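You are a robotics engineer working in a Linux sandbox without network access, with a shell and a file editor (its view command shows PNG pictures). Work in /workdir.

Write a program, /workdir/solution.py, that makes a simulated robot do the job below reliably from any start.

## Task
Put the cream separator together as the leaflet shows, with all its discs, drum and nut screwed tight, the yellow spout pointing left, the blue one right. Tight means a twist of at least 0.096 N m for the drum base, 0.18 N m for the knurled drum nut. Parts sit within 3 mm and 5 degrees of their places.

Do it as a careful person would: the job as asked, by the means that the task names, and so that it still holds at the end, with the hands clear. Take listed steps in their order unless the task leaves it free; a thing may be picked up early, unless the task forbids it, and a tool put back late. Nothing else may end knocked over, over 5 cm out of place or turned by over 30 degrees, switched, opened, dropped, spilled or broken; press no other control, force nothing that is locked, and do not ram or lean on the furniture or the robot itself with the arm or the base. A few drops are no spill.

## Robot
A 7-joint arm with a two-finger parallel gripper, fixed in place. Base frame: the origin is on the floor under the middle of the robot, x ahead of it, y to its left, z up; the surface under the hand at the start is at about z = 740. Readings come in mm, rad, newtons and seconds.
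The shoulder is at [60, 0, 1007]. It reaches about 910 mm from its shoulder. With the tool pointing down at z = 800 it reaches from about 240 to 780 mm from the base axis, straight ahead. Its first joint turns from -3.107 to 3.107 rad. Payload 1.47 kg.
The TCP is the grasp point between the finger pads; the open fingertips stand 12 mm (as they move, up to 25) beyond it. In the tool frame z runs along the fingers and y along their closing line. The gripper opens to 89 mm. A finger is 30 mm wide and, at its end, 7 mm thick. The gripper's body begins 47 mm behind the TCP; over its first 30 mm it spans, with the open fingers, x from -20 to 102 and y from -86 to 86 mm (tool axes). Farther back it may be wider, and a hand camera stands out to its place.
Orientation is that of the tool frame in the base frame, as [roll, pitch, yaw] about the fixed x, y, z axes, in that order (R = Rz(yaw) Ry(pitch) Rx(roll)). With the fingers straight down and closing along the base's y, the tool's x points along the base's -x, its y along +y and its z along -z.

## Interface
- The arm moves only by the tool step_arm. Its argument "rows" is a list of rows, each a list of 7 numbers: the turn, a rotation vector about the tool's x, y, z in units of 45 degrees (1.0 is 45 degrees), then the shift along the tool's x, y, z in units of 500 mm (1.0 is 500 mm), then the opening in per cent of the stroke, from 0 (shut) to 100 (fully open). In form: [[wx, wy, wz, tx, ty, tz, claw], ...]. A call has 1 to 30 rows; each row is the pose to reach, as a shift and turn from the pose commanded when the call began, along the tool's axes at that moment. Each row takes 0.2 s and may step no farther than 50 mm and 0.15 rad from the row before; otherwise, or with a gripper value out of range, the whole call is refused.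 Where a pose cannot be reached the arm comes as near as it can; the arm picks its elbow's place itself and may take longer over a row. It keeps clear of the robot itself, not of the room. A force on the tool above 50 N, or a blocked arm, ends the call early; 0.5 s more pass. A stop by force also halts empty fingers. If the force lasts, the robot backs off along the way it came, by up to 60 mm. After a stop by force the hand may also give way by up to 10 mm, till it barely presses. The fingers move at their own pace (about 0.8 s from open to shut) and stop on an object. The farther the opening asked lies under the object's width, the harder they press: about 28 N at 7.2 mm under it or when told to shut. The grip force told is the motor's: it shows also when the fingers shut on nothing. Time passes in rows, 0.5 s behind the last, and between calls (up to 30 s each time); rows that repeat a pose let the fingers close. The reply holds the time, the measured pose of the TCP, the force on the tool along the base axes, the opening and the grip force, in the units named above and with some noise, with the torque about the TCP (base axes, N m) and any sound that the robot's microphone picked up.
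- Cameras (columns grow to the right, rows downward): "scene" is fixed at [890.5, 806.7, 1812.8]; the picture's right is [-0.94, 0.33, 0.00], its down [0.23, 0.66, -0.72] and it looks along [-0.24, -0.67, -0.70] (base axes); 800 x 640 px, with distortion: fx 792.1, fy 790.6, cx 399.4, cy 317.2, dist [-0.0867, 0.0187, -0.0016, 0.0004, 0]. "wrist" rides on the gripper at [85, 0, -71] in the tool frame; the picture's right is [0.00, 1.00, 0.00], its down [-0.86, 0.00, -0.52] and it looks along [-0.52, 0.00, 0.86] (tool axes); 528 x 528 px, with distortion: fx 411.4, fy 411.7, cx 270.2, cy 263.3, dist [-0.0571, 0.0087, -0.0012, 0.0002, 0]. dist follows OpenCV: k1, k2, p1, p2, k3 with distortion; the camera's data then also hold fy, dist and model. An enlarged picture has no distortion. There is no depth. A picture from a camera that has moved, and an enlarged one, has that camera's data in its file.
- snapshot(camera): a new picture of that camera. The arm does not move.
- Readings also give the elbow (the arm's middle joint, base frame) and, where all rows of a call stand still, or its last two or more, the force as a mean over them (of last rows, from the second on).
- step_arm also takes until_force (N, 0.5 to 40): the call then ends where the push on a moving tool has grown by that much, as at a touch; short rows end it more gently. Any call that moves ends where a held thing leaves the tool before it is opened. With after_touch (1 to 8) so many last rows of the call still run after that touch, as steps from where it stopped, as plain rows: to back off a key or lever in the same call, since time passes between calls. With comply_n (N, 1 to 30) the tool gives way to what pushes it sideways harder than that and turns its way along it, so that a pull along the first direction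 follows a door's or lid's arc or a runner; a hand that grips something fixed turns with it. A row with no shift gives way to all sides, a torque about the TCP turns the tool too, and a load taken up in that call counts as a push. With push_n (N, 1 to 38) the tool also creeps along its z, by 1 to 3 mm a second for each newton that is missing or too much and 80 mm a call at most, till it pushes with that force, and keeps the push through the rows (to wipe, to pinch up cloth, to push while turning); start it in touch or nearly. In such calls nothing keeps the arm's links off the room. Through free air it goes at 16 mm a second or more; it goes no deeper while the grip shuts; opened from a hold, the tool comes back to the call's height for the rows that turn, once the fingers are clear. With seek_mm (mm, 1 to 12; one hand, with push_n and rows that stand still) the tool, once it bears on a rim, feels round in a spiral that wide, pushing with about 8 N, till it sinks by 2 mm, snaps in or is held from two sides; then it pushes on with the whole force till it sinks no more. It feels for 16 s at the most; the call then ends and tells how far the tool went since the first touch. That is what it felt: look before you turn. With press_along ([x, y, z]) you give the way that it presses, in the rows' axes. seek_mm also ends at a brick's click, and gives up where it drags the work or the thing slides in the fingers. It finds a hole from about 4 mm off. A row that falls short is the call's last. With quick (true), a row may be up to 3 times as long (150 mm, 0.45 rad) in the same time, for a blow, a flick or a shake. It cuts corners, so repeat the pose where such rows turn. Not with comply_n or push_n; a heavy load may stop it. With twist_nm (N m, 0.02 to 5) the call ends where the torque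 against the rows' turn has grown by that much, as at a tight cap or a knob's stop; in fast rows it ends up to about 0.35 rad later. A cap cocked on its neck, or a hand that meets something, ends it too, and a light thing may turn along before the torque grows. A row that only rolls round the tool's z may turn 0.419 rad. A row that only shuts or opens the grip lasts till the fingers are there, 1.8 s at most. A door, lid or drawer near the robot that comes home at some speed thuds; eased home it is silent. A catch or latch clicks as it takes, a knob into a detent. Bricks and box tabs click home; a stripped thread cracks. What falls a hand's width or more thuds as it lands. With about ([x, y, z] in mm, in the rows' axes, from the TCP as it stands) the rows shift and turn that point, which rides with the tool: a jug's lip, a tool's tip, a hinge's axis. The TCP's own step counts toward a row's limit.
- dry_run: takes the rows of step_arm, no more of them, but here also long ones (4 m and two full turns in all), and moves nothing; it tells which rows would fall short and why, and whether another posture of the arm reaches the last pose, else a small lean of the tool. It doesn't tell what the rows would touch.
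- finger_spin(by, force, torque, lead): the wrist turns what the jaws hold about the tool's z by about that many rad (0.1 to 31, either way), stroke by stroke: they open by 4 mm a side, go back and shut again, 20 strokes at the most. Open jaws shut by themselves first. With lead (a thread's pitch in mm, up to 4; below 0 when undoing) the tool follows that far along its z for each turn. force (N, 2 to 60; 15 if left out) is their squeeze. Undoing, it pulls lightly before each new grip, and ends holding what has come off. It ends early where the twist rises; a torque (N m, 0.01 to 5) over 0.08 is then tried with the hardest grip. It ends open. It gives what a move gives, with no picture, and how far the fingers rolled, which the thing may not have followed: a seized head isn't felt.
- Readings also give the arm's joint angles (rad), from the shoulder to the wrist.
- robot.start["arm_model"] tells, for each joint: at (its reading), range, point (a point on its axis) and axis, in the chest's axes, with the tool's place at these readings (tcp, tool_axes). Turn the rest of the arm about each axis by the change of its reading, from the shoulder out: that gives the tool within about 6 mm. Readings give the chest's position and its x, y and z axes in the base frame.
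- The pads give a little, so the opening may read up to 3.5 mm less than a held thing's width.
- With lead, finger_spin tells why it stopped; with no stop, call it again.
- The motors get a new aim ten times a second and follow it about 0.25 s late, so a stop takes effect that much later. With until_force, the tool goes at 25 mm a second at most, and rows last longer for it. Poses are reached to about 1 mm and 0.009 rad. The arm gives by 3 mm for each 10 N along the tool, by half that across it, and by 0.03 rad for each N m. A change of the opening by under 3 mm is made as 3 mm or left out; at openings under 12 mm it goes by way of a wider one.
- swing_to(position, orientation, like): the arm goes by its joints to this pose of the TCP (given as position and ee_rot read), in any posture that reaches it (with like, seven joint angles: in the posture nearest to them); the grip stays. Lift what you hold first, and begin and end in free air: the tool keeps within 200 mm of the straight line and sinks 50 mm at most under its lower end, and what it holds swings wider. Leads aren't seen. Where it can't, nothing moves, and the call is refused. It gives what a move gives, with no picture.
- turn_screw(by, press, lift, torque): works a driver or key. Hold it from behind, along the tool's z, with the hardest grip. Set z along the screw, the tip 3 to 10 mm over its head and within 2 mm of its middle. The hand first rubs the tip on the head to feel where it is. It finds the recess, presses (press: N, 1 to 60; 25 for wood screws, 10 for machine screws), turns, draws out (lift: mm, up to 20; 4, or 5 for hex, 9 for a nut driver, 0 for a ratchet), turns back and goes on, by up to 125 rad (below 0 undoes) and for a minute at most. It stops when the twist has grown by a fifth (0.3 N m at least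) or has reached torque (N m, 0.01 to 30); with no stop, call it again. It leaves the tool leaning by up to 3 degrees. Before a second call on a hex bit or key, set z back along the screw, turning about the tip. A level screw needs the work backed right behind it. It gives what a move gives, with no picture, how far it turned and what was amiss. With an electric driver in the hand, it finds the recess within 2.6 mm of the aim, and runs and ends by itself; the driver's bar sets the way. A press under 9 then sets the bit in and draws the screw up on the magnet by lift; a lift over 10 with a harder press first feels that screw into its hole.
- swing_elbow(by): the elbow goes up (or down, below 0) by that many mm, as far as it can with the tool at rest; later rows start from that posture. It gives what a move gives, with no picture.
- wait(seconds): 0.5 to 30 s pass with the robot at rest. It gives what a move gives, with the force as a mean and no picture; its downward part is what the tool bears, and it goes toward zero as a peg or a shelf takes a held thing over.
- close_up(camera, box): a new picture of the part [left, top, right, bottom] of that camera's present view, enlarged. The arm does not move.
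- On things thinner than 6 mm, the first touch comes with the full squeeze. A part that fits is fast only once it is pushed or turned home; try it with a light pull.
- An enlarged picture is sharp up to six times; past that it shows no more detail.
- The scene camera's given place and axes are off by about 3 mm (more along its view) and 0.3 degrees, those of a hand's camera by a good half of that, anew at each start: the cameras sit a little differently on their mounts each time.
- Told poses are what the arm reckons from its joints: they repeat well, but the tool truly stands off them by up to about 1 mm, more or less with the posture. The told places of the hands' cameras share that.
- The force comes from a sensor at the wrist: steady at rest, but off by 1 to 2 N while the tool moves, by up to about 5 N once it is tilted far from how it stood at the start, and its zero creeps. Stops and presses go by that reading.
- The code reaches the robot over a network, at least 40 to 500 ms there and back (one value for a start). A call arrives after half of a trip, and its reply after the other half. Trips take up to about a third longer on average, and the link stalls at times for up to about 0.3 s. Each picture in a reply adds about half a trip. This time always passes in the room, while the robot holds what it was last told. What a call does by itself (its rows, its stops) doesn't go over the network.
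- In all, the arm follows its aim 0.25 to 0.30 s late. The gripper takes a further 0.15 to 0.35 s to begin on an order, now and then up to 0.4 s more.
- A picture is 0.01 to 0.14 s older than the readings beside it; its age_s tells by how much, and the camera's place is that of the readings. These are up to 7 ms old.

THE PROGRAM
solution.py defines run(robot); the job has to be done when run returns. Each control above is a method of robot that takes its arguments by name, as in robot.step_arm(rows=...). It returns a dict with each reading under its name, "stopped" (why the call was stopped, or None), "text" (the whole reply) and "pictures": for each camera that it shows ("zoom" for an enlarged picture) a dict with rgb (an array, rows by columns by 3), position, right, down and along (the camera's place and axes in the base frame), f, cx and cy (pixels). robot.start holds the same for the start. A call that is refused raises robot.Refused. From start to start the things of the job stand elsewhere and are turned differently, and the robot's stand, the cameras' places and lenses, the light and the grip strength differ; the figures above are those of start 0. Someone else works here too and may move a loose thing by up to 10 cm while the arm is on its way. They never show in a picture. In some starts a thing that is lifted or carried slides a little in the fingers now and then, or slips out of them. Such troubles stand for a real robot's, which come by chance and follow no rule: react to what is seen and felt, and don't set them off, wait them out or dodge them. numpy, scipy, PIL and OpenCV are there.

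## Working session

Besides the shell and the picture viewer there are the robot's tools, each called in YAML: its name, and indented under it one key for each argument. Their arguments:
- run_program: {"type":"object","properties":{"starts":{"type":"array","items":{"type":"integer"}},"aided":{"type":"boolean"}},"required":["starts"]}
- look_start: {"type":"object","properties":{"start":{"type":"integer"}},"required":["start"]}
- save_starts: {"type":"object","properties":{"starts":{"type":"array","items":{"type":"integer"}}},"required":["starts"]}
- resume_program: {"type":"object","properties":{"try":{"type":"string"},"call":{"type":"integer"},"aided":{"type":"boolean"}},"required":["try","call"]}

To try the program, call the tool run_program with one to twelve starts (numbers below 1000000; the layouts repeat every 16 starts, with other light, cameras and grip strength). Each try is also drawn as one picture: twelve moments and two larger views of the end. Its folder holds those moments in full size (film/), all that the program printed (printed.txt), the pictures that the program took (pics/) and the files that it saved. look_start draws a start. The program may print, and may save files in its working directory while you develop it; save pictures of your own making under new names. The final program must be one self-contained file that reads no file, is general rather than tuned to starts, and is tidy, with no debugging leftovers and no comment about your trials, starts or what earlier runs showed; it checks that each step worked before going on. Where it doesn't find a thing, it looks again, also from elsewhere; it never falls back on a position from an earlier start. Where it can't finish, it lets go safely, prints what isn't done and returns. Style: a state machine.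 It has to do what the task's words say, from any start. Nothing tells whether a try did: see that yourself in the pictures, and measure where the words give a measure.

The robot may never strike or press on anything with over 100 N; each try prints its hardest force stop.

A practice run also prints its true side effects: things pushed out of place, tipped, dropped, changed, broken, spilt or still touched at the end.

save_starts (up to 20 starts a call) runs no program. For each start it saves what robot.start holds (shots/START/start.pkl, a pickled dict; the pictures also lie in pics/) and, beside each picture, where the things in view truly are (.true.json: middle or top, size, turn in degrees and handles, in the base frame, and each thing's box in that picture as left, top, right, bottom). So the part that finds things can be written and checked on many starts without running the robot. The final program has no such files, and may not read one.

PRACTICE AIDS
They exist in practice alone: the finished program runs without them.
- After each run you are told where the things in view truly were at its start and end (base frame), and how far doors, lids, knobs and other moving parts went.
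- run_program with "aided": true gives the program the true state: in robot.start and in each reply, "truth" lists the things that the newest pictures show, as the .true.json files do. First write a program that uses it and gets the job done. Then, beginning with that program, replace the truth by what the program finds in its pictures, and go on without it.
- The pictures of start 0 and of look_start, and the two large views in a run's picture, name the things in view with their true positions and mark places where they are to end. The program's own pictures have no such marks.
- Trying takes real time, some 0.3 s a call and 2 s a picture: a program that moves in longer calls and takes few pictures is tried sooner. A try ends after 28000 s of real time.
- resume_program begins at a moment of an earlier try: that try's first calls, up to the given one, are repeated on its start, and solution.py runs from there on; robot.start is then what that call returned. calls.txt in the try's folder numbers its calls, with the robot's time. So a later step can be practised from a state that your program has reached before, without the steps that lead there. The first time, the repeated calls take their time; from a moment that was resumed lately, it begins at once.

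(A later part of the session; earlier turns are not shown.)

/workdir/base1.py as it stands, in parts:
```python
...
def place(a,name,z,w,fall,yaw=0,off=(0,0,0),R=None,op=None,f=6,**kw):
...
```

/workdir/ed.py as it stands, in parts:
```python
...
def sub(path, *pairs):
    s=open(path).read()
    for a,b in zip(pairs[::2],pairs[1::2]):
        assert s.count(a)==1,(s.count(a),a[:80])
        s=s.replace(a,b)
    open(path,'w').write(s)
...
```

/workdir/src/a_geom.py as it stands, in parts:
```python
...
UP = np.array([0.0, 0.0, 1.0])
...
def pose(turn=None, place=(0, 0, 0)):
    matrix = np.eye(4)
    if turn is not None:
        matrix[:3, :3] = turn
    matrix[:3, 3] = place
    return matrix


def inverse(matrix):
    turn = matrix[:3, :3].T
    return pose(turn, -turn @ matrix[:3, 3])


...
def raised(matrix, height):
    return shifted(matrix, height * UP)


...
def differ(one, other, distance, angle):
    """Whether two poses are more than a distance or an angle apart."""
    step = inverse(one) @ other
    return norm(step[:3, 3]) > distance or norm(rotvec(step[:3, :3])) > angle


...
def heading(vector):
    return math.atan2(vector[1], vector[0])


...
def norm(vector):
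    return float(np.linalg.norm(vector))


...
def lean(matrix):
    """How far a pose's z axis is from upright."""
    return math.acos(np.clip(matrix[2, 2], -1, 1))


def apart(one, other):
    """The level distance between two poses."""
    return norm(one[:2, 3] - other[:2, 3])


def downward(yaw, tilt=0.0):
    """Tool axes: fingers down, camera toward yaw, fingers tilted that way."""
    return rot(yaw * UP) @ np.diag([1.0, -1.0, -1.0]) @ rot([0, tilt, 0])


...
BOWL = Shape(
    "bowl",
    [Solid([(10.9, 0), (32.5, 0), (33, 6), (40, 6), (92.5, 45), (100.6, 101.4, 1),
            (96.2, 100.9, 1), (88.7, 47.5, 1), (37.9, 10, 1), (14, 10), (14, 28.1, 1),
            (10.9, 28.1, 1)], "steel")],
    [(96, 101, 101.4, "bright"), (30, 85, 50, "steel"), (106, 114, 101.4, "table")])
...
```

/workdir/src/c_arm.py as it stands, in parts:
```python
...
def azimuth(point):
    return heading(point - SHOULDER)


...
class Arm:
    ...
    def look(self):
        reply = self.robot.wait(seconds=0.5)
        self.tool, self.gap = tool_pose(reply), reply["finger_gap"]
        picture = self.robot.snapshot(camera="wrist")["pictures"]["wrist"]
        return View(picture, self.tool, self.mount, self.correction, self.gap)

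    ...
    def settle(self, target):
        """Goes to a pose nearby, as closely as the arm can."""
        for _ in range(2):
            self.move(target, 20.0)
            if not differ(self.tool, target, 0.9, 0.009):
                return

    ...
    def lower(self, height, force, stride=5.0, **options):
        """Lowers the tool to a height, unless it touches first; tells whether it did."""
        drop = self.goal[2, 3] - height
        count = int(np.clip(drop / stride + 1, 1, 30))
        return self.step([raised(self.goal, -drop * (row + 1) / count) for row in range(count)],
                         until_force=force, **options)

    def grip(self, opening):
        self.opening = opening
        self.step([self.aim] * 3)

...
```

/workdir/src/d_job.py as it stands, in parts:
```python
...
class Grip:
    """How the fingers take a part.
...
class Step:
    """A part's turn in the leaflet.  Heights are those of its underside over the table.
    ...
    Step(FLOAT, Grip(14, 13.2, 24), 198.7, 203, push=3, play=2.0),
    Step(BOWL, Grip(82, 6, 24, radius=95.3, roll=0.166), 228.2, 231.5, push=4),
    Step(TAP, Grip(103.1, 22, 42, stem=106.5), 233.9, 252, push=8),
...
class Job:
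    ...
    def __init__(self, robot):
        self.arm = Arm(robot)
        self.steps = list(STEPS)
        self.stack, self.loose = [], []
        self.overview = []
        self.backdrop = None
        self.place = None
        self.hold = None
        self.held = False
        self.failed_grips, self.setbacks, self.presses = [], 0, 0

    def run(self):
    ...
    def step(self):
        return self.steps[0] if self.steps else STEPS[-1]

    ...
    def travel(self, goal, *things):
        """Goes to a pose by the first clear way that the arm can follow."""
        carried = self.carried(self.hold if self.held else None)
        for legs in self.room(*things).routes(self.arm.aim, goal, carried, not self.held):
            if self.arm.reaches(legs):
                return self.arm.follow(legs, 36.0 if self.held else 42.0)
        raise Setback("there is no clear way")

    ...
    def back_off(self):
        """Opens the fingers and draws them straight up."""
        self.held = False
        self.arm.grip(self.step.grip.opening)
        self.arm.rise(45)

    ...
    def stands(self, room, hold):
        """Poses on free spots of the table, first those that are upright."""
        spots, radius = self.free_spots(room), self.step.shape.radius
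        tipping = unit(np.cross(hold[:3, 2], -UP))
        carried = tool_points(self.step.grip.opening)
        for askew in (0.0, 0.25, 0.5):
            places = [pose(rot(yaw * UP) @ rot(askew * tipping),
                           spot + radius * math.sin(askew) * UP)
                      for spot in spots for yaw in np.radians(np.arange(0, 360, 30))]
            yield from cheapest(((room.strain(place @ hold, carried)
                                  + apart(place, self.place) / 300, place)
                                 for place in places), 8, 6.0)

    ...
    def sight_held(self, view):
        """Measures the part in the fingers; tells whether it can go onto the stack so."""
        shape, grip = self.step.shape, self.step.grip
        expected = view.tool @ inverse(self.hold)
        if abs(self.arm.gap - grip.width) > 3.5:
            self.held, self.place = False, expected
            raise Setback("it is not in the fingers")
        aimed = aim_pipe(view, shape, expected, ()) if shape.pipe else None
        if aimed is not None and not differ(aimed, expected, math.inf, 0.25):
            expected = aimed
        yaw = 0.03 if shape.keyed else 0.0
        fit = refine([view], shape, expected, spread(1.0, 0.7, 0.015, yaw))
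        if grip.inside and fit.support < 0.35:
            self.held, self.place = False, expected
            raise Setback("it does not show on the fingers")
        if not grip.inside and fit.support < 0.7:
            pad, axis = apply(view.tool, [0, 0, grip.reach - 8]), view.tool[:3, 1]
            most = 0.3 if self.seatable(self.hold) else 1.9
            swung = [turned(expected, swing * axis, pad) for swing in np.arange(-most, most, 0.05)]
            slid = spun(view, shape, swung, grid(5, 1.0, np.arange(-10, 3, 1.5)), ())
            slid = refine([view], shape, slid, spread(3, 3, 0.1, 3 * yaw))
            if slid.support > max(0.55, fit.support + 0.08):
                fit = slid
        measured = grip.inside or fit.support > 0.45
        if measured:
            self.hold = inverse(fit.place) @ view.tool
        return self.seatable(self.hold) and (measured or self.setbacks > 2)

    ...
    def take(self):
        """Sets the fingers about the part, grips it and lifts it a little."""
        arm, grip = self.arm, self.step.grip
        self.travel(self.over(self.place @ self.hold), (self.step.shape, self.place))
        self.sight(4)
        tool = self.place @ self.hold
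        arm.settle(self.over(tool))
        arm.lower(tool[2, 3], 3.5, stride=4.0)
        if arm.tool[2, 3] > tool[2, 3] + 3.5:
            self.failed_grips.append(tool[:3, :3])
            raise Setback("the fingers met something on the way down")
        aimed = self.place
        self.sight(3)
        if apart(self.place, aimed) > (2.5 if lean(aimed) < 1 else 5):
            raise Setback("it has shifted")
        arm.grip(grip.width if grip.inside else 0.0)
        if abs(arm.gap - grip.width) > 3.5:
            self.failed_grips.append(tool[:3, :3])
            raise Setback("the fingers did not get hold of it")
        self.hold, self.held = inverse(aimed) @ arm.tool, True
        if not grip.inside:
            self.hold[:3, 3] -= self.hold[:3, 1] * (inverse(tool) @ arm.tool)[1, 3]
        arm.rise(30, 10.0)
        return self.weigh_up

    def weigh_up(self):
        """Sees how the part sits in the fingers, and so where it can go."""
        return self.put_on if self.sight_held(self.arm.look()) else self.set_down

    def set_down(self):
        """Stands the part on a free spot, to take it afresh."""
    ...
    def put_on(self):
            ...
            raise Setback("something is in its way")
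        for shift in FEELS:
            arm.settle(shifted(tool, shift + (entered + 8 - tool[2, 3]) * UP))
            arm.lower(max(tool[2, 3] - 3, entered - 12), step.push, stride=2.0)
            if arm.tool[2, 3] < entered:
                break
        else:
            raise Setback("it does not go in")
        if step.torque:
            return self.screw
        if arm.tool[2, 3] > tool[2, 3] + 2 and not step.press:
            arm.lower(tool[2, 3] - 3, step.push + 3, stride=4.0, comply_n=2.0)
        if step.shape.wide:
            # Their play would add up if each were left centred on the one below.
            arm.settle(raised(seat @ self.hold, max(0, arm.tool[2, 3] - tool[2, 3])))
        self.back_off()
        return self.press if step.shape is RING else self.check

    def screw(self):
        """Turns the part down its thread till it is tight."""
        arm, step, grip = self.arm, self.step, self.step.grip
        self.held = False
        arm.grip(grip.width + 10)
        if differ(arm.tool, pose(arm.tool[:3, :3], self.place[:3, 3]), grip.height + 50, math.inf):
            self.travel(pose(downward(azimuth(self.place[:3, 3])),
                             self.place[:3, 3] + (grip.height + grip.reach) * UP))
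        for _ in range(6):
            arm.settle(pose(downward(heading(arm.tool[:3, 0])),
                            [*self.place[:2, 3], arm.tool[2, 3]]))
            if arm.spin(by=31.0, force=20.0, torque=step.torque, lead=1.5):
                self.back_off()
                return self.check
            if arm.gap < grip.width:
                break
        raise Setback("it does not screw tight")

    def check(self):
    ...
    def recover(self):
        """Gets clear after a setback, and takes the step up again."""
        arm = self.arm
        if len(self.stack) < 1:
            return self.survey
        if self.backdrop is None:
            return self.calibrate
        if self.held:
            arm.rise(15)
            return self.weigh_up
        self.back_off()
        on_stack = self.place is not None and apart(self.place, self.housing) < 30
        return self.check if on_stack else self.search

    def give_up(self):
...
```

View /workdir/v/a.png

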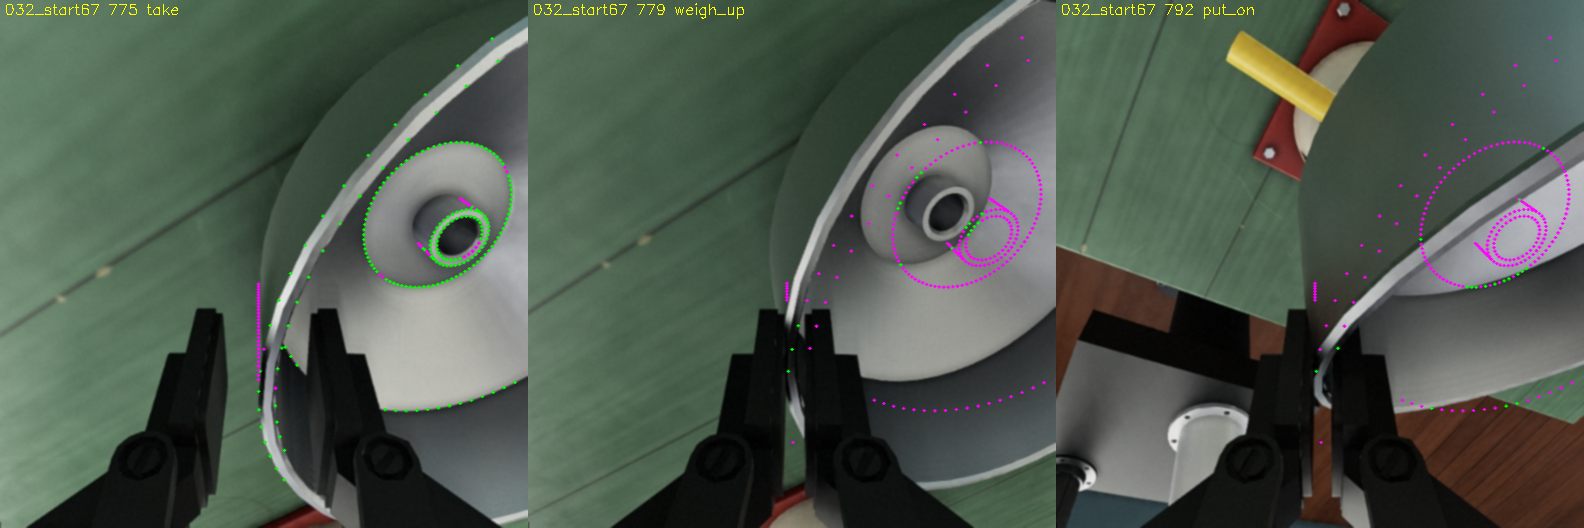

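```bash
cd /workdir && grep -h "SET_DOWN" runs/02[5-9]_*/out.txt runs/03*/out.txt | awk '{print $3,$4}' | sed 's/ #.*//' | sort | uniq -c; echo; for f in runs/02[5-9]_*/out.txt runs/03[0-2]*/out.txt; do awk -v f=$f '/^ *[0-9]+ [A-Z_]+ /{s=$2; n=0} (s=="WEIGH_UP"||s=="PUT_ON") && /fit #/ {n++; if (n==1) {first=substr($5,2)+0; nm=$4; l=$0} else if (n==2 && $4==nm && first<0.5 && nm!="spout") print f, s, l "\n                 ", $0; else if (n==2 && $4==nm && first<0.3) print f, s, l "\n                 ", $0}' $f; done | sed 's/  */ /g; s/runs.//; s/.out.txt//; s/\[ /[/g' | grep -v "^032_start67" | cut -c1-140 | grep -A1 "^0" | grep -v "^--" | head -90
```

```text
      3 bowl
      1 brass disc
      1 disc cone
     43 drum base
      1 milk tap

025_start16 WEIGH_UP 342 fit #154 ring s0.38 v0.54 d[-1.8 0.4 -0.7] lean 1.3 rot 0.6 true [-2.6 -0.5 1. ] tilt 1
 342 fit #154 ring s0.89 v0.51 d[-2.7 0.1 0.4] lean 1.4 rot 1.0 true [-1.7 -0.1 -0.1] tilt 1
025_start16 WEIGH_UP 1321 fit #673 bowl s0.41 v0.46 d[-0.1 -0.5 -0.4] lean 1.4 rot 0.2 true [1.2 2.1 1. ] tilt 2
 1321 fit #673 bowl s0.69 v0.37 d[2.9 5.2 1.5] lean 1.4 rot 1.9 true [-0.7 -2.1 -0.8] tilt 2
025_start17 WEIGH_UP 300 fit #139 ring s0.46 v0.53 d[0.6 -0.3 -0.2] lean 1.3 rot 1.1 true [0.3 0. -0.4] tilt 0
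 300 fit #139 ring s0.89 v0.52 d[1.5 -0.6 -0.6] lean 0.7 rot 1.3 true [-0.5 0.4 0. ] tilt 0
025_start17 WEIGH_UP 1362 fit #701 bowl s0.41 v0.37 d[0.2 0.8 0.2] lean 0.4 rot 0.6 true [2.1 1.5 -1.3] tilt 1
 1362 fit #701 bowl s0.77 v0.39 d[1.6 5. -0.8] lean 0.6 rot 0.8 true [0.6 -2.6 -0.3] tilt 1
025_start20 WEIGH_UP 1522 fit #715 bowl s0.41 v0.41 d[0.2 0.3 -0.3] lean 0.7 rot 0.4 true [2.8 -2.7 0.2] tilt 1
 1522 fit #715 bowl s0.80 v0.38 d[2.5 -2.3 -0.6] lean 0.6 rot 0.3 true [0.8 -0.3 0.5] tilt 1
025_start21 WEIGH_UP 1178 fit #649 bowl s0.38 v0.46 d[0. 0.1 0.5] lean 0.4 rot 0.3 true [-2. -0.2 -0.6] tilt 1
 1178 fit #649 bowl s0.77 v0.39 d[-2.1 1.6 -0.4] lean 0.5 rot 0.3 true [0.2 -1.4 0.2] tilt 1
025_start24 PUT_ON 872 fit #478 disc s0.46 v0.28 d[-0.3 0.2 0.1] lean 0.4 rot 0.3 true [0.2 0. 0.3] tilt 0
 872 fit #478 disc s0.52 v0.33 d[-0.5 2.2 0.8] lean 4.8 rot 4.7 true [0.3 -1. -0.4] tilt 0
025_start24 WEIGH_UP 1516 fit #803 bowl s0.35 v0.45 d[0.6 0.3 -0.1] lean 0.4 rot 0.3 true [-0.5 1.9 -0.2] tilt 0
 1516 fit #803 bowl s0.68 v0.37 d[-0.9 6.1 0.3] lean 2.3 rot 2.2 true [1.2 -1.7 -0.6] tilt 0
025_start28 WEIGH_UP 1193 fit #696 bowl s0.45 v0.38 d[-0.4 0.3 -0.1] lean 0.4 rot 0.4 true [-0.4 2.8 0.3] tilt 0
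 1193 fit #696 bowl s0.80 v0.40 d[-0.5 2.3 -1.2] lean 0.3 rot 0.6 true [-0.1 0.2 1.5] tilt 0
025_start29 WEIGH_UP 1160 fit #662 bowl s0.38 v0.48 d[-0.5 -0. -0.6] lean 0.1 rot 0.4 true [-1.6 -0.7 -0.1] tilt 1
 1160 fit #662 bowl s0.86 v0.44 d[-1.8 -0.1 -3.8] lean 0.9 rot 0.5 true [0. 0.1 3.2] tilt 1
025_start30 WEIGH_UP 399 fit #176 ring s0.37 v0.51 d[1. 1.1 -0.5] lean 11.4 rot 1.2 true [1.7 -0.3 1.2] tilt 11
 399 fit #176 ring s0.85 v0.53 d[1.2 1.8 -0.3] lean 10.9 rot 1.9 true [1.6 -1. 1. ] tilt 11
025_start31 WEIGH_UP 1259 fit #666 bowl s0.33 v0.39 d[-1.3 0.2 -0.4] lean 0.4 rot 0.5 true [-1.7 0.8 2. ] tilt 0
 1259 fit #666 bowl s0.83 v0.42 d[-1.6 0.6 -0.2] lean 0.7 rot 0.6 true [-0.5 0. 1.8] tilt 0
028_start32 WEIGH_UP 1351 fit #714 bowl s0.36 v0.46 d[0.4 -0.7 -0.6] lean 1.4 rot 0.2 true [2.5 2.9 1.2] tilt 1
 1351 fit #714 bowl s0.78 v0.40 d[2.4 3. -1.5] lean 1.4 rot 0.5 true [0.1 -0.9 2.2] tilt 1
028_start33 WEIGH_UP 1116 fit #663 bowl s0.36 v0.38 d[0.1 0.1 -0. ] lean 0.2 rot 0.4 true [1.4 1.4 0.3] tilt 1
 1116 fit #663 bowl s0.92 v0.40 d[1.1 2. -2.1] lean 0.6 rot 0.8 true [0.2 -0.9 2.3] tilt 1
028_start35 WEIGH_UP 1319 fit #708 bowl s0.43 v0.44 d[0.3 0.4 0.1] lean 0.6 rot 0.3 true [-0.9 1.7 0.5] tilt 0
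 1319 fit #708 bowl s0.88 v0.40 d[-0.2 2.7 -0.7] lean 0.4 rot 0.4 true [0. -1. 1.2] tilt 0
028_start36 PUT_ON 399 fit #185 cone s0.28 v0.43 d[1.2 0.2 0.3] lean 0.9 rot 1.0 true [-1. -0.1 -5.9] tilt 0
 399 fit #185 cone s0.96 v0.51 d[-0. -0. -5.8] lean 0.1 rot 0.0 true [-0.4 0.1 0.2] tilt 0
028_start38 WEIGH_UP 1326 fit #709 bowl s0.34 v0.37 d[0. -0.4 -0.2] lean 1.0 rot 0.3 true [-3.6 -0.2 1.7] tilt 1
 1326 fit #709 bowl s0.87 v0.40 d[-3.7 -1.3 -0.6] lean 1.2 rot 0.5 true [0.2 0.4 2.1] tilt 1
028_start39 WEIGH_UP 1179 fit #672 bowl s0.37 v0.44 d[-0.8 0.6 -0.7] lean 0.7 rot 0.1 true [1. -2.6 0.4] tilt 1
 1179 fit #672 bowl s0.80 v0.38 d[-0.8 -2.8 -0.9] lean 0.3 rot 0.7 true [0.9 0.3 0.7] tilt 1
028_start46 WEIGH_UP 1349 fit #722 bowl s0.36 v0.48 d[0.2 0.2 0.3] lean 0.4 rot 0.3 true [-1.7 -0.1 1.6] tilt 0
 1349 fit #722 bowl s0.87 v0.42 d[-2.3 0.5 -0.6] lean 0.5 rot 0.5 true [0.7 -0.1 2.6] tilt 0
029_start1 WEIGH_UP 152 fit #105 ring s0.19 v0.55 d[0.3 0.6 -0.1] lean 0.2 rot 0.3 true [1.9 2.3 0.8] tilt 1
 152 fit #105 ring s0.80 v0.56 d[1.7 2.8 0.6] lean 1.6 rot 1.7 true [0.6 0.1 0.1] tilt 1
029_start1 WEIGH_UP 581 fit #432 bowl s0.41 v0.38 d[0.3 0.2 -0.3] lean 0.2 rot 0.1 true [2.4 3.7 0.7] tilt 1
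 581 fit #432 bowl s0.85 v0.39 d[1.4 4. -0.8] lean 0.8 rot 0.7 true [0.8 0.4 1.2] tilt 1
029_start2 WEIGH_UP 673 fit #464 bowl s0.34 v0.46 d[0.7 -0.2 -1. ] lean 0.8 rot 0.1 true [-2.2 -1.5 -0. ] tilt 0
 673 fit #464 bowl s0.83 v0.41 d[-1.8 -2.1 -1.6] lean 0.7 rot 0.3 true [0.4 0.1 0.6] tilt 0
029_start3 WEIGH_UP 257 fit #159 ring s0.32 v0.51 d[-1. -1.2 0.5] lean 0.8 rot 0.6 true [-2.6 -1.6 0.4] tilt 1
 257 fit #159 ring s0.85 v0.49 d[-2.1 -2.1 0.4] lean 2.9 rot 2.5 true [-1.6 -0.6 0.5] tilt 1
029_start3 WEIGH_UP 699 fit #497 bowl s0.38 v0.46 d[0.5 -0.4 -0.3] lean 0.8 rot 0.6 true [-0.1 1.5 0.6] tilt 1
 699 fit #497 bowl s0.68 v0.36 d[-1.4 5.3 1.2] lean 1.6 rot 1.9 true [1.5 -2.2 -0.9] tilt 1
029_start5 WEIGH_UP 589 fit #455 bowl s0.37 v0.46 d[0.2 -0.8 -0.3] lean 0.5 rot 0.3 true [-1.2 -0.5 0.9] tilt 0
 589 fit #455 bowl s0.79 v0.41 d[-1.9 1.2 -0.3] lean 0.8 rot 0.4 true [1.2 -2.1 0.9] tilt 0
029_start6 WEIGH_UP 636 fit #479 bowl s0.33 v0.37 d[-0.4 -0.1 -0.6] lean 0.7 rot 0.3 true [-3.8 -1.9 1.4] tilt 1
 636 fit #479 bowl s0.79 v0.39 d[-4.5 -1. -1.5] lean 0.8 rot 0.2 true [0.4 -1.1 2.3] tilt 1
029_start9 WEIGH_UP 690 fit #481 bowl s0.31 v0.39 d[-0.9 -0.2 -0.3] lean 0.1 rot 0.4 true [-2.4 -1.6 -1.9] tilt 1
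 690 fit #481 bowl s0.81 v0.41 d[-2.2 -2.4 -3.4] lean 0.8 rot 0.4 true [-0.4 0.5 1.2] tilt 1
030_start40 WEIGH_UP 195 fit #108 base s0.30 v0.79 d[-0.1 0.1 -0.3] lean 108.2 rot 0.6 
 195 fit #108 base s0.83 v0.79 d[0.2 1.3 -6.9] lean 100.9 rot 7.6 
030_start40 WEIGH_UP 418 fit #207 ring s0.47 v0.58 d[0.2 0.3 1.2] lean 1.6 rot 1.6 true [-1.4 -1. -0.6] tilt 2
 418 fit #207 ring s0.79 v0.56 d[0.1 0.5 1.8] lean 2.0 rot 1.9 true [-1.3 -1.1 -1.2] tilt 2
030_start40 WEIGH_UP 462 fit #238 ring s0.23 v0.53 d[-0.6 0.6 0.8] lean 7.6 rot 0.7 true [-0.7 2.2 0.6] tilt 8
 462 fit #238 ring s0.80 v0.51 d[-0.3 2.7 1.3] lean 7.9 rot 2.4 true [-0.9 0.2 0.1] tilt 8
030_start41 WEIGH_UP 328 fit #186 base s0.19 v0.74 d[-0.6 -0.3 -0.9] lean 108.0 rot 1.0 
 328 fit #186 base s0.74 v0.83 d[-2.9 -1.9 -9.5] lean 100.4 rot 9.6 
030_start41 WEIGH_UP 562 fit #284 ring s0.36 v0.52 d[-1.5 0.1 -0.3] lean 9.5 rot 0.7 true [-1.5 -0.7 0.2] tilt 9
 562 fit #284 ring s0.81 v0.54 d[-2.8 0.9 -0.8] lean 11.2 rot 3.3 true [-0.2 -1.6 0.7] tilt 9
030_start42 WEIGH_UP 360 fit #178 ring s0.46 v0.55 d[1.3 0.3 0.8] lean 1.6 rot 1.9 true [-0.6 0.9 0.8] tilt 2
 360 fit #178 ring s0.78 v0.56 d[1.5 0.5 1.2] lean 3.1 rot 3.1 true [-0.8 0.8 0.5] tilt 2
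030_start45 WEIGH_UP 671 fit #403 disc s0.19 v0.21 d[0. 1.2 0. ] lean 0.9 rot 1.0 true [-1.5 -1. -29.5] tilt 0
 671 fit #403 disc s0.59 v0.19 d[-4.9 0.5 -9.7] lean 8.2 rot 8.3 true [2. 0.2 -19.6] tilt 0
030_start45 WEIGH_UP 1111 fit #702 disc s0.15 v0.38 d[-0.1 0.4 -0. ] lean 115.8 rot 0.2 true [-6. -5.7 0.1] tilt 116
 1111 fit #702 disc s0.95 v0.38 d[-5.1 -6.3 -0.7] lean 115.6 rot 1.3 true [-1. 0.8 0.8] tilt 116
030_start45 WEIGH_UP 1804 fit #1096 bowl s0.39 v0.45 d[-0.5 -0.2 0.2] lean 0.4 rot 0.7 true [-2.3 0.5 -0.2] tilt 0
 1804 fit #1096 bowl s0.88 v0.39 d[-2.7 -0.3 -1.5] lean 0.6 rot 0.6 true [0.7 1.1 1.4] tilt 0
031_start47 WEIGH_UP 1325 fit #677 bowl s0.36 v0.41 d[0.4 -0.1 0.3] lean 0.5 rot 0.4 true [-1.8 0.2 0.5] tilt 1
 1325 fit #677 bowl s0.86 v0.39 d[-2.1 0.5 -0.3] lean 1.0 rot 0.5 true [1.2 -0.6 1.1] tilt 1
031_start48 WEIGH_UP 1210 fit #709 bowl s0.36 v0.37 d[0.6 -0.7 -0. ] lean 1.0 rot 0.2 true [0. -2.6 0. ] tilt 0
 1210 fit #709 bowl s0.72 v0.38 d[-0.9 -5.6 0.5] lean 2.6 rot 1.9 true [1.4 0.7 -0.5] tilt 0
031_start49 WEIGH_UP 1260 fit #658 bowl s0.39 v0.38 d[0.3 -0.2 -0.5] lean 0.2 rot 0.2 true [2.7 2. 0.5] tilt 1
 1260 fit #658 bowl s0.88 v0.40 d[1.5 2.6 -1.9] lean 0.7 rot 0.6 true [0.9 -1. 1.9] tilt 1
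031_start50 WEIGH_UP 1371 fit #704 bowl s0.34 v0.46 d[-0.1 1.2 -0.1] lean 1.2 rot 0.5 true [-1.4 -1.1 0.9] tilt 1
 1371 fit #704 bowl s0.86 v0.39 d[-1.4 -1.1 -0.7] lean 1.1 rot 0.4 true [0.2 0.8 1.5] tilt 1
031_start51 WEIGH_UP 286 fit #167 base s0.29 v0.77 d[-0.2 0.1 -0.2] lean 0.2 rot 0.2 
 286 fit #167 base s0.51 v0.84 d[9.5 5.7 -3.1] lean 10.6 rot 10.7 
031_start51 WEIGH_UP 1553 fit #834 bowl s0.42 v0.47 d[0. -0.2 -0.1] lean 0.3 rot 0.2 true [0.1 2.2 0.2] tilt 0
 1553 fit #834 bowl s0.84 v0.44 d[-0.5 2.2 -0.8] lean 0.4 rot 0.6 true [1.1 -0.6 1. ] tilt 0
031_start52 WEIGH_UP 1445 fit #685 bowl s0.37 v0.45 d[0.4 0.3 -0.7] lean 0.6 rot 0.3 true [2.5 -2.2 -0.2] tilt 1
 1445 fit #685 bowl s0.87 v0.39 d[3. -2.7 -1.7] lean 0.7 rot 0.3 true [-0.1 0.9 0.9] tilt 1
031_start53 WEIGH_UP 1302 fit #672 bowl s0.37 v0.46 d[1.2 -0.8 -0.3] lean 0.8 rot 0.7 true [-3.3 0. 1.4] tilt 1
 1302 fit #672 bowl s0.80 v0.41 d[-1.7 -0. -1.5] lean 0.5 rot 0.6 true [-0.9 -1. 2.5] tilt 1
031_start54 WEIGH_UP 126 fit #75 base s0.13 v0.79 d[0. -0.7 -0.6] lean 108.4 rot 0.5 
 126 fit #75 base s0.50 v0.80 d[2.1 -2. -35.2] lean 76.2 rot 32.5 
```

```bash
cd /workdir && cp -r src src_032 && python3 - <<'E'
from ed import *
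sub(J,'Step(BOWL, Grip(82, 6, 24, radius=95.3, roll=0.166)','Step(BOWL, Grip(70, 6, 24, radius=93.8, roll=0.15)',
'''        self.place = None
        self.hold = None
        self.held = False
        self.failed_grips, self.setbacks, self.presses = [], 0, 0
''','''        self.place = self.origin = self.hold = None
        self.held = False
        self.failed_grips, self.setbacks, self.presses, self.attempts = [], 0, 0, 0
''',
'''        """Poses on free spots of the table, first those that are upright."""
        spots, radius''','''        """Poses in which the part stands: where it stood before, or on free spots of the
        table, first those that are upright."""
        if self.held and lean(self.origin) < 0.1 and apart(self.origin, self.housing) > 100:
            yield self.origin
        spots, radius''',
'''        self.hold, self.held = inverse(aimed) @ arm.tool, True
''','''        self.hold, self.held = inverse(aimed) @ arm.tool, True
        self.origin, self.attempts = aimed, 0
''',
'''        """Sees how the part sits in the fingers, and so where it can go."""
        return self.put_on if self.sight_held(self.arm.look()) else self.set_down
''','''        """Sees how the part sits in the fingers, and so where it can go.  A hold that has
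        failed twice is given up."""
        self.attempts += 1
        ready = self.sight_held(self.arm.look())
        return self.put_on if ready and self.attempts % 3 else self.set_down
''',
'(measured or self.setbacks > 2)','(measured or self.setbacks > 5)',
'''        if step.torque:
            return self.screw
''','''        if step.torque:
            self.place = raised(self.place, arm.tool[2, 3] - tool[2, 3])
            return self.screw
''',
'''        if differ(arm.tool, pose(arm.tool[:3, :3], self.place[:3, 3]), grip.height + 50, math.inf):
            self.travel(pose(downward(azimuth(self.place[:3, 3])),
                             self.place[:3, 3] + (grip.height + grip.reach) * UP))
        for _ in range(6):
            arm.settle(pose(downward(heading(arm.tool[:3, 0])),
                            [*self.place[:2, 3], arm.tool[2, 3]]))
''','''        spot = self.place[:3, 3] + (grip.height + grip.reach) * UP
        if norm(arm.tool[:3, 3] - spot) > 20:
            self.travel(pose(downward(azimuth(spot)), spot))
        for _ in range(6):
            arm.settle(pose(downward(heading(arm.tool[:3, 0])), spot))
''',
'''            if arm.gap < grip.width:
                break
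''','''            if arm.gap < grip.width:
                break
            spot[2] = arm.tool[2, 3]
''',
'''        if self.held:
            self.arm.lower(self.arm.tool[2, 3] - 145, 3.0)
        self.back_off()
''','''        try:
            if self.held:
                self.set_down()
        except Setback:
            self.arm.lower(self.arm.tool[2, 3] - 145, 3.0)
        self.back_off()
''')
E
awk 'length>100' src/*.py; sed -n '/def set_down/,/def put_on/p' src/d_job.py; cat dropper2.py | head -50; cat resume.sh; grep -n "drum nut" runs/032_start68/out.txt | head; t=$(grep "SCREW drum nut" runs/032_start68/out.txt | awk '{print $1}'); sh l.sh 032_start68 $((t-10)) $((t+260))
```

```text
    def set_down(self):
        """Stands the part on a free spot, to take it afresh."""
        arm, shape = self.arm, self.step.shape
        place = self.destination(self.room(), arm.aim, self.hold, self.rests)
        if place is None:
            raise Setback("there is no room to stand it")
        self.travel(raised(place @ self.hold, 35))
        self.sight_held(arm.look())
        lowest = apply(arm.tool @ inverse(self.hold), shape.hull)[:, 2].min()
        if not arm.lower(arm.tool[2, 3] - lowest + TABLE - 10, 3.5, stride=3.0):
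            raise Setback("it did not reach the table")
        foot = (arm.tool @ inverse(self.hold))[:3, 3]
        self.back_off()
        self.place = pose(None, [*foot[:2], self.housing[2, 3]])
        self.setbacks += 1
        return self.search

    def put_on(self):

# ---- DEV: deliberate drops, to practise the recovery
_rng = None; _done = set(); _real = Job.put_on
def _put_on(self):
    global _rng
    if _rng is None: _rng = np.random.default_rng(int(abs(self.housing[:2, 3]).sum() * 100))
    arm, step = self.arm, self.step
    first = len(self.steps) not in _done; _done.add(len(self.steps))
    if not first or _rng.random() > (0.06 if step.shape is DISC else 0.6): return _real(self)
    seat = self.destination(self.room(), arm.aim, self.hold, self.seats)
    if seat is None: return self.set_down
    legs = next(self.room().routes(arm.aim, raised(seat @ self.hold, self.stack_top + 12 - seat[2, 3]), self.carried(self.hold), False))
    poses = [t for leg in legs for t in paced(leg, 36.0)]
    k = int(min(_rng.integers(2, 10), len(poses) - 8))
    rows = arm.rows(poses[:k]); arm.opening = step.grip.opening; rows += arm.rows(poses[k:k + 4])
    arm.read(arm.robot.step_arm(rows=rows))
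    raise Setback('DROP row %d of %d' % (k, len(poses)))
Job.put_on = _put_on
#!/bin/sh
# sh resume.sh RUN CALL STATE STOP_AT
sh build.sh dev; sed -i "s/^STOP_AT = .*/STOP_AT = 99; RESUME = ('$1', $2, '$3', $4)/" solution.py
347:  787 CHOOSE drum nut #464 q [ 0.2  0.6 -0.   1.1  0.   1.8 -0. ]
348:  787 APPROACH drum nut #464 q 
352:  794 TAKE drum nut #469 q 
359:  808 WEIGH_UP drum nut #480 q 
361:  809 PUT_ON drum nut #482 q 
363:  811 RECOVER drum nut #484 q [-0.2 -0.1 -0.3  2.4 -0.   0.8 -0.4]
364:  813 WEIGH_UP drum nut #485 q 
366:  814 RECOVER drum nut #487 q [-0.2 -0.1 -0.3  2.4 -0.   0.9 -0.4]
368:  818 SEARCH drum nut #489 q 
370:  828 CHOOSE drum nut #497 q [-0.2 -1.2 -0.1  2.7 -0.2  0.9  0.1]
 857 fit #518 nut s0.96 v0.85 d[-0. -0. -0.] lean 0.2 rot 0.2 
 857 fit #518 housing s0.81 v0.74 d[-0.3 -0. -0.2] lean 0.0 rot 0.0 
 857 stack shift [-0.3 -0. -0.2]
 863 lower TOUCH z 187.3 F [0.6 0.8 0.2]
 863 SCREW drum nut #521
 864 grip (42.6,) 43.3
 934 spin [547.5, 90.5, 952.3] 18.151 None 51.2
 1000 spin [547.7, 90.6, 948.5] 15.708 None 51.2
 1038 spin [547.2, 90.8, 947.8] 4.032 TIGHT 51.2
 1039 grip (50,) 51.2
 1041 CHECK drum nut #530
 1045 fit #534 housing s0.81 v0.68 d[-0.3 -0.3 -177.5] lean 0.0 rot 0.0 
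 1045 fit #534 housing s0.80 v0.68 d[-0.4 -0.4 -177.6] lean 0.0 rot 0.0 
 1045 stack shift [-0.4 -0.4 0.6]
 1045 fit #534 nut s0.92 v1.00 d[0.1 -0.3 0.8] lean 0.1 rot 0.1 
 1045 fit #534 nut s0.93 v1.00 d[0.6 -0.2 1.4] lean 0.5 rot 0.5 
 1045 APPROACH blue spout #534
 1045 plan r 472 swivel -0.42 tilt 0.00
 1052 fit #539 spout s0.96 v0.93 d[-0.8 1. 0.9] lean 0.1 rot 0.1 
 1057 fit #543 spout s0.95 v0.62 d[-0.1 0.2 -0.2] lean 0.1 rot 0.1 
 1060 lower free z -0.2 F [0.3 0.6 -0.6]
 1062 fit #547 spout s0.92 v0.40 d[-0.2 0.7 -0.3] lean 0.3 rot 0.2 
 1064 grip (0.0,) 5.2
 1067 fit #551 spout s0.88 v0.38 d[-0.9 0.3 -0.7] lean 0.5 rot 0.4 
 1067 PUT_ON blue spout #551
 1073 fit #555 spout s0.87 v0.38 d[0. -0.2 0. ] lean 0.1 rot 0.1 
 1073 fit #555 housing s0.73 v0.47 d[-0.5 -0.3 0.3] lean 0.0 rot 0.0 
 1073 fit #555 housing s0.72 v0.47 d[-0.1 -0.3 0.2] lean 0.0 rot 0.0 
 1073 stack shift [-0.6 -0.3 0.2]
 1080 lower free z 117.2 F [0. 0.7 -1.4]
 1084 lower TOUCH z 104.2 F [-0.4 0.8 0.4]
 1086 grip (14,) 14.1
 1088 CHECK blue spout #563
 1093 fit #567 housing s0.84 v0.34 d[-0.7 -0.3 -104.5] lean 0.0 rot 90.0 
 1093 fit #567 housing s0.85 v0.33 d[-0.7 -0.3 -104.6] lean 0.0 rot 90.0 
 1093 stack shift [-0.7 -0.3 0.8]
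 1093 fit #567 spout s0.90 v0.90 d[-0.5 -0.2 0.5] lean 0.1 rot 0.1 
 1093 fit #567 spout s0.91 v0.90 d[-0.7 -0.1 0.4] lean 0.1 rot 0.1 
 1093 APPROACH yellow spout #567
 1093 plan r 640 swivel 1.30 tilt -0.00
 1101 fit #572 spout s0.98 v0.91 d[-0.7 0.2 0.6] lean 0.2 rot 0.2 
 1101 fit #572 spout s0.97 v0.91 d[-0.7 0.2 0.6] lean 0.2 rot 0.2 
 1105 fit #576 spout s0.94 v0.71 d[0. -0.1 -0.1] lean 0.1 rot 0.2 
 1109 lower free z -0.1 F [0.1 0.7 -0.1]
 1110 fit #580 spout s0.94 v0.51 d[-0.1 -0.4 -0.5] lean 0.2 rot 0.2 
 1112 grip (0.0,) 5.2
 1115 fit #584 spout s0.95 v0.45 d[-0.7 -1. -0.7] lean 0.5 rot 0.6 
 1115 PUT_ON yellow spout #584
 1122 fit #588 spout s0.94 v0.45 d[-0.1 -0.1 -0.2] lean 0.1 rot 0.2 
 1122 fit #588 spout s0.86 v0.29 d[-0.3 -0.1 -0.1] lean 0.0 rot 0.0 true [1.1 -40.4 -0.4] tilt 0
 1122 stack shift [-0.3 -0.1 -0.1]
```

```bash
cd /workdir && ls && cat build.sh && wc -l src/*.py && diff -r src src_032
```

```text
__pycache__
base0.py
base1.py
build.sh
dev.py
dropper.py
dropper2.py
drops.py
dv.py
e1.py
e10.py
e11.py
e12.py
e2.py
e3.py
e4.py
e5.py
e6.py
e7.py
e8.py
e9.py
ed.py
f1.py
l.sh
mont.py
o.sh
o1.txt
pics
resume.sh
runs
shots
solution.py
src
src_025
src_028
src_031
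src_032
start0
sv.py
t1.py
t10.py
t11.py
t12.py
t13.py
t14.py
t15.py
t16.py
t17.py
t18.py
t19.py
t2.py
t20.py
t21.py
t22.py
t23.py
t24.py
t25.py
t26.py
t27.py
t28.py
t29.py
t3.py
t30.py
t31.py
t32.py
t33.py
t34.py
t35.py
t36.py
t37.py
t38.py
t39.py
t4.py
t40.py
t41.py
t42.py
t43.py
t44.py
t45.py
t46.py
t47.py
t48.py
t49.py
t5.py
t50.py
t51.py
t6.py
t7.py
t8.py
t9.py
v
#!/bin/sh
# sh build.sh            -> final build ; sh build.sh dev [STOP_AT] -> with spy
cat src/[a-z]_*.py > solution.py
if [ "$1" = dev ]; then
  echo "STOP_AT = ${2:-99}" >> solution.py
  echo "STATES = '$(sed -n '/-- the states/,$p' src/d_job.py | grep -o '^    def [a-z_]*(self)' | sed 's/    def //; s/(self)//' | tr '\n' ' ')'" >> solution.py
  cat dev.py >> solution.py
fi
python3 -m py_compile solution.py
  377 src/a_geom.py
  453 src/b_vision.py
  337 src/c_arm.py
  802 src/d_job.py
 1969 total
diff -r src/d_job.py src_032/d_job.py
101c101
<     Step(BOWL, Grip(70, 6, 24, radius=93.8, roll=0.15), 228.2, 231.5, push=4),
---
>     Step(BOWL, Grip(82, 6, 24, radius=95.3, roll=0.166), 228.2, 231.5, push=4),
139c139,140
<         self.place = self.origin = self.hold = None
---
>         self.place = None
>         self.hold = None
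141c142
<         self.failed_grips, self.setbacks, self.presses, self.attempts = [], 0, 0, 0
---
>         self.failed_grips, self.setbacks, self.presses = [], 0, 0
307,310c308
<         """Poses in which the part stands: where it stood before, or on free spots of the
<         table, first those that are upright."""
<         if self.held and lean(self.origin) < 0.1 and apart(self.origin, self.housing) > 100:
<             yield self.origin
---
>         """Poses on free spots of the table, first those that are upright."""
429c427
<         return self.seatable(self.hold) and (measured or self.setbacks > 5)
---
>         return self.seatable(self.hold) and (measured or self.setbacks > 2)
618d615
<         self.origin, self.attempts = aimed, 0
625,629c622,623
<         """Sees how the part sits in the fingers, and so where it can go.  A hold that has
<         failed twice is given up."""
<         self.attempts += 1
<         ready = self.sight_held(self.arm.look())
<         return self.put_on if ready and self.attempts % 3 else self.set_down
---
>         """Sees how the part sits in the fingers, and so where it can go."""
>         return self.put_on if self.sight_held(self.arm.look()) else self.set_down
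674d667
<             self.place = raised(self.place, arm.tool[2, 3] - tool[2, 3])
689,691c682,684
<         spot = self.place[:3, 3] + (grip.height + grip.reach) * UP
<         if norm(arm.tool[:3, 3] - spot) > 20:
<             self.travel(pose(downward(azimuth(spot)), spot))
---
>         if differ(arm.tool, pose(arm.tool[:3, :3], self.place[:3, 3]), grip.height + 50, math.inf):
>             self.travel(pose(downward(azimuth(self.place[:3, 3])),
>                              self.place[:3, 3] + (grip.height + grip.reach) * UP))
693c686,687
<             arm.settle(pose(downward(heading(arm.tool[:3, 0])), spot))
---
>             arm.settle(pose(downward(heading(arm.tool[:3, 0])),
>                             [*self.place[:2, 3], arm.tool[2, 3]]))
699d692
<             spot[2] = arm.tool[2, 3]
788,791c781
<         try:
<             if self.held:
<                 self.set_down()
<         except Setback:
---
>         if self.held:
```

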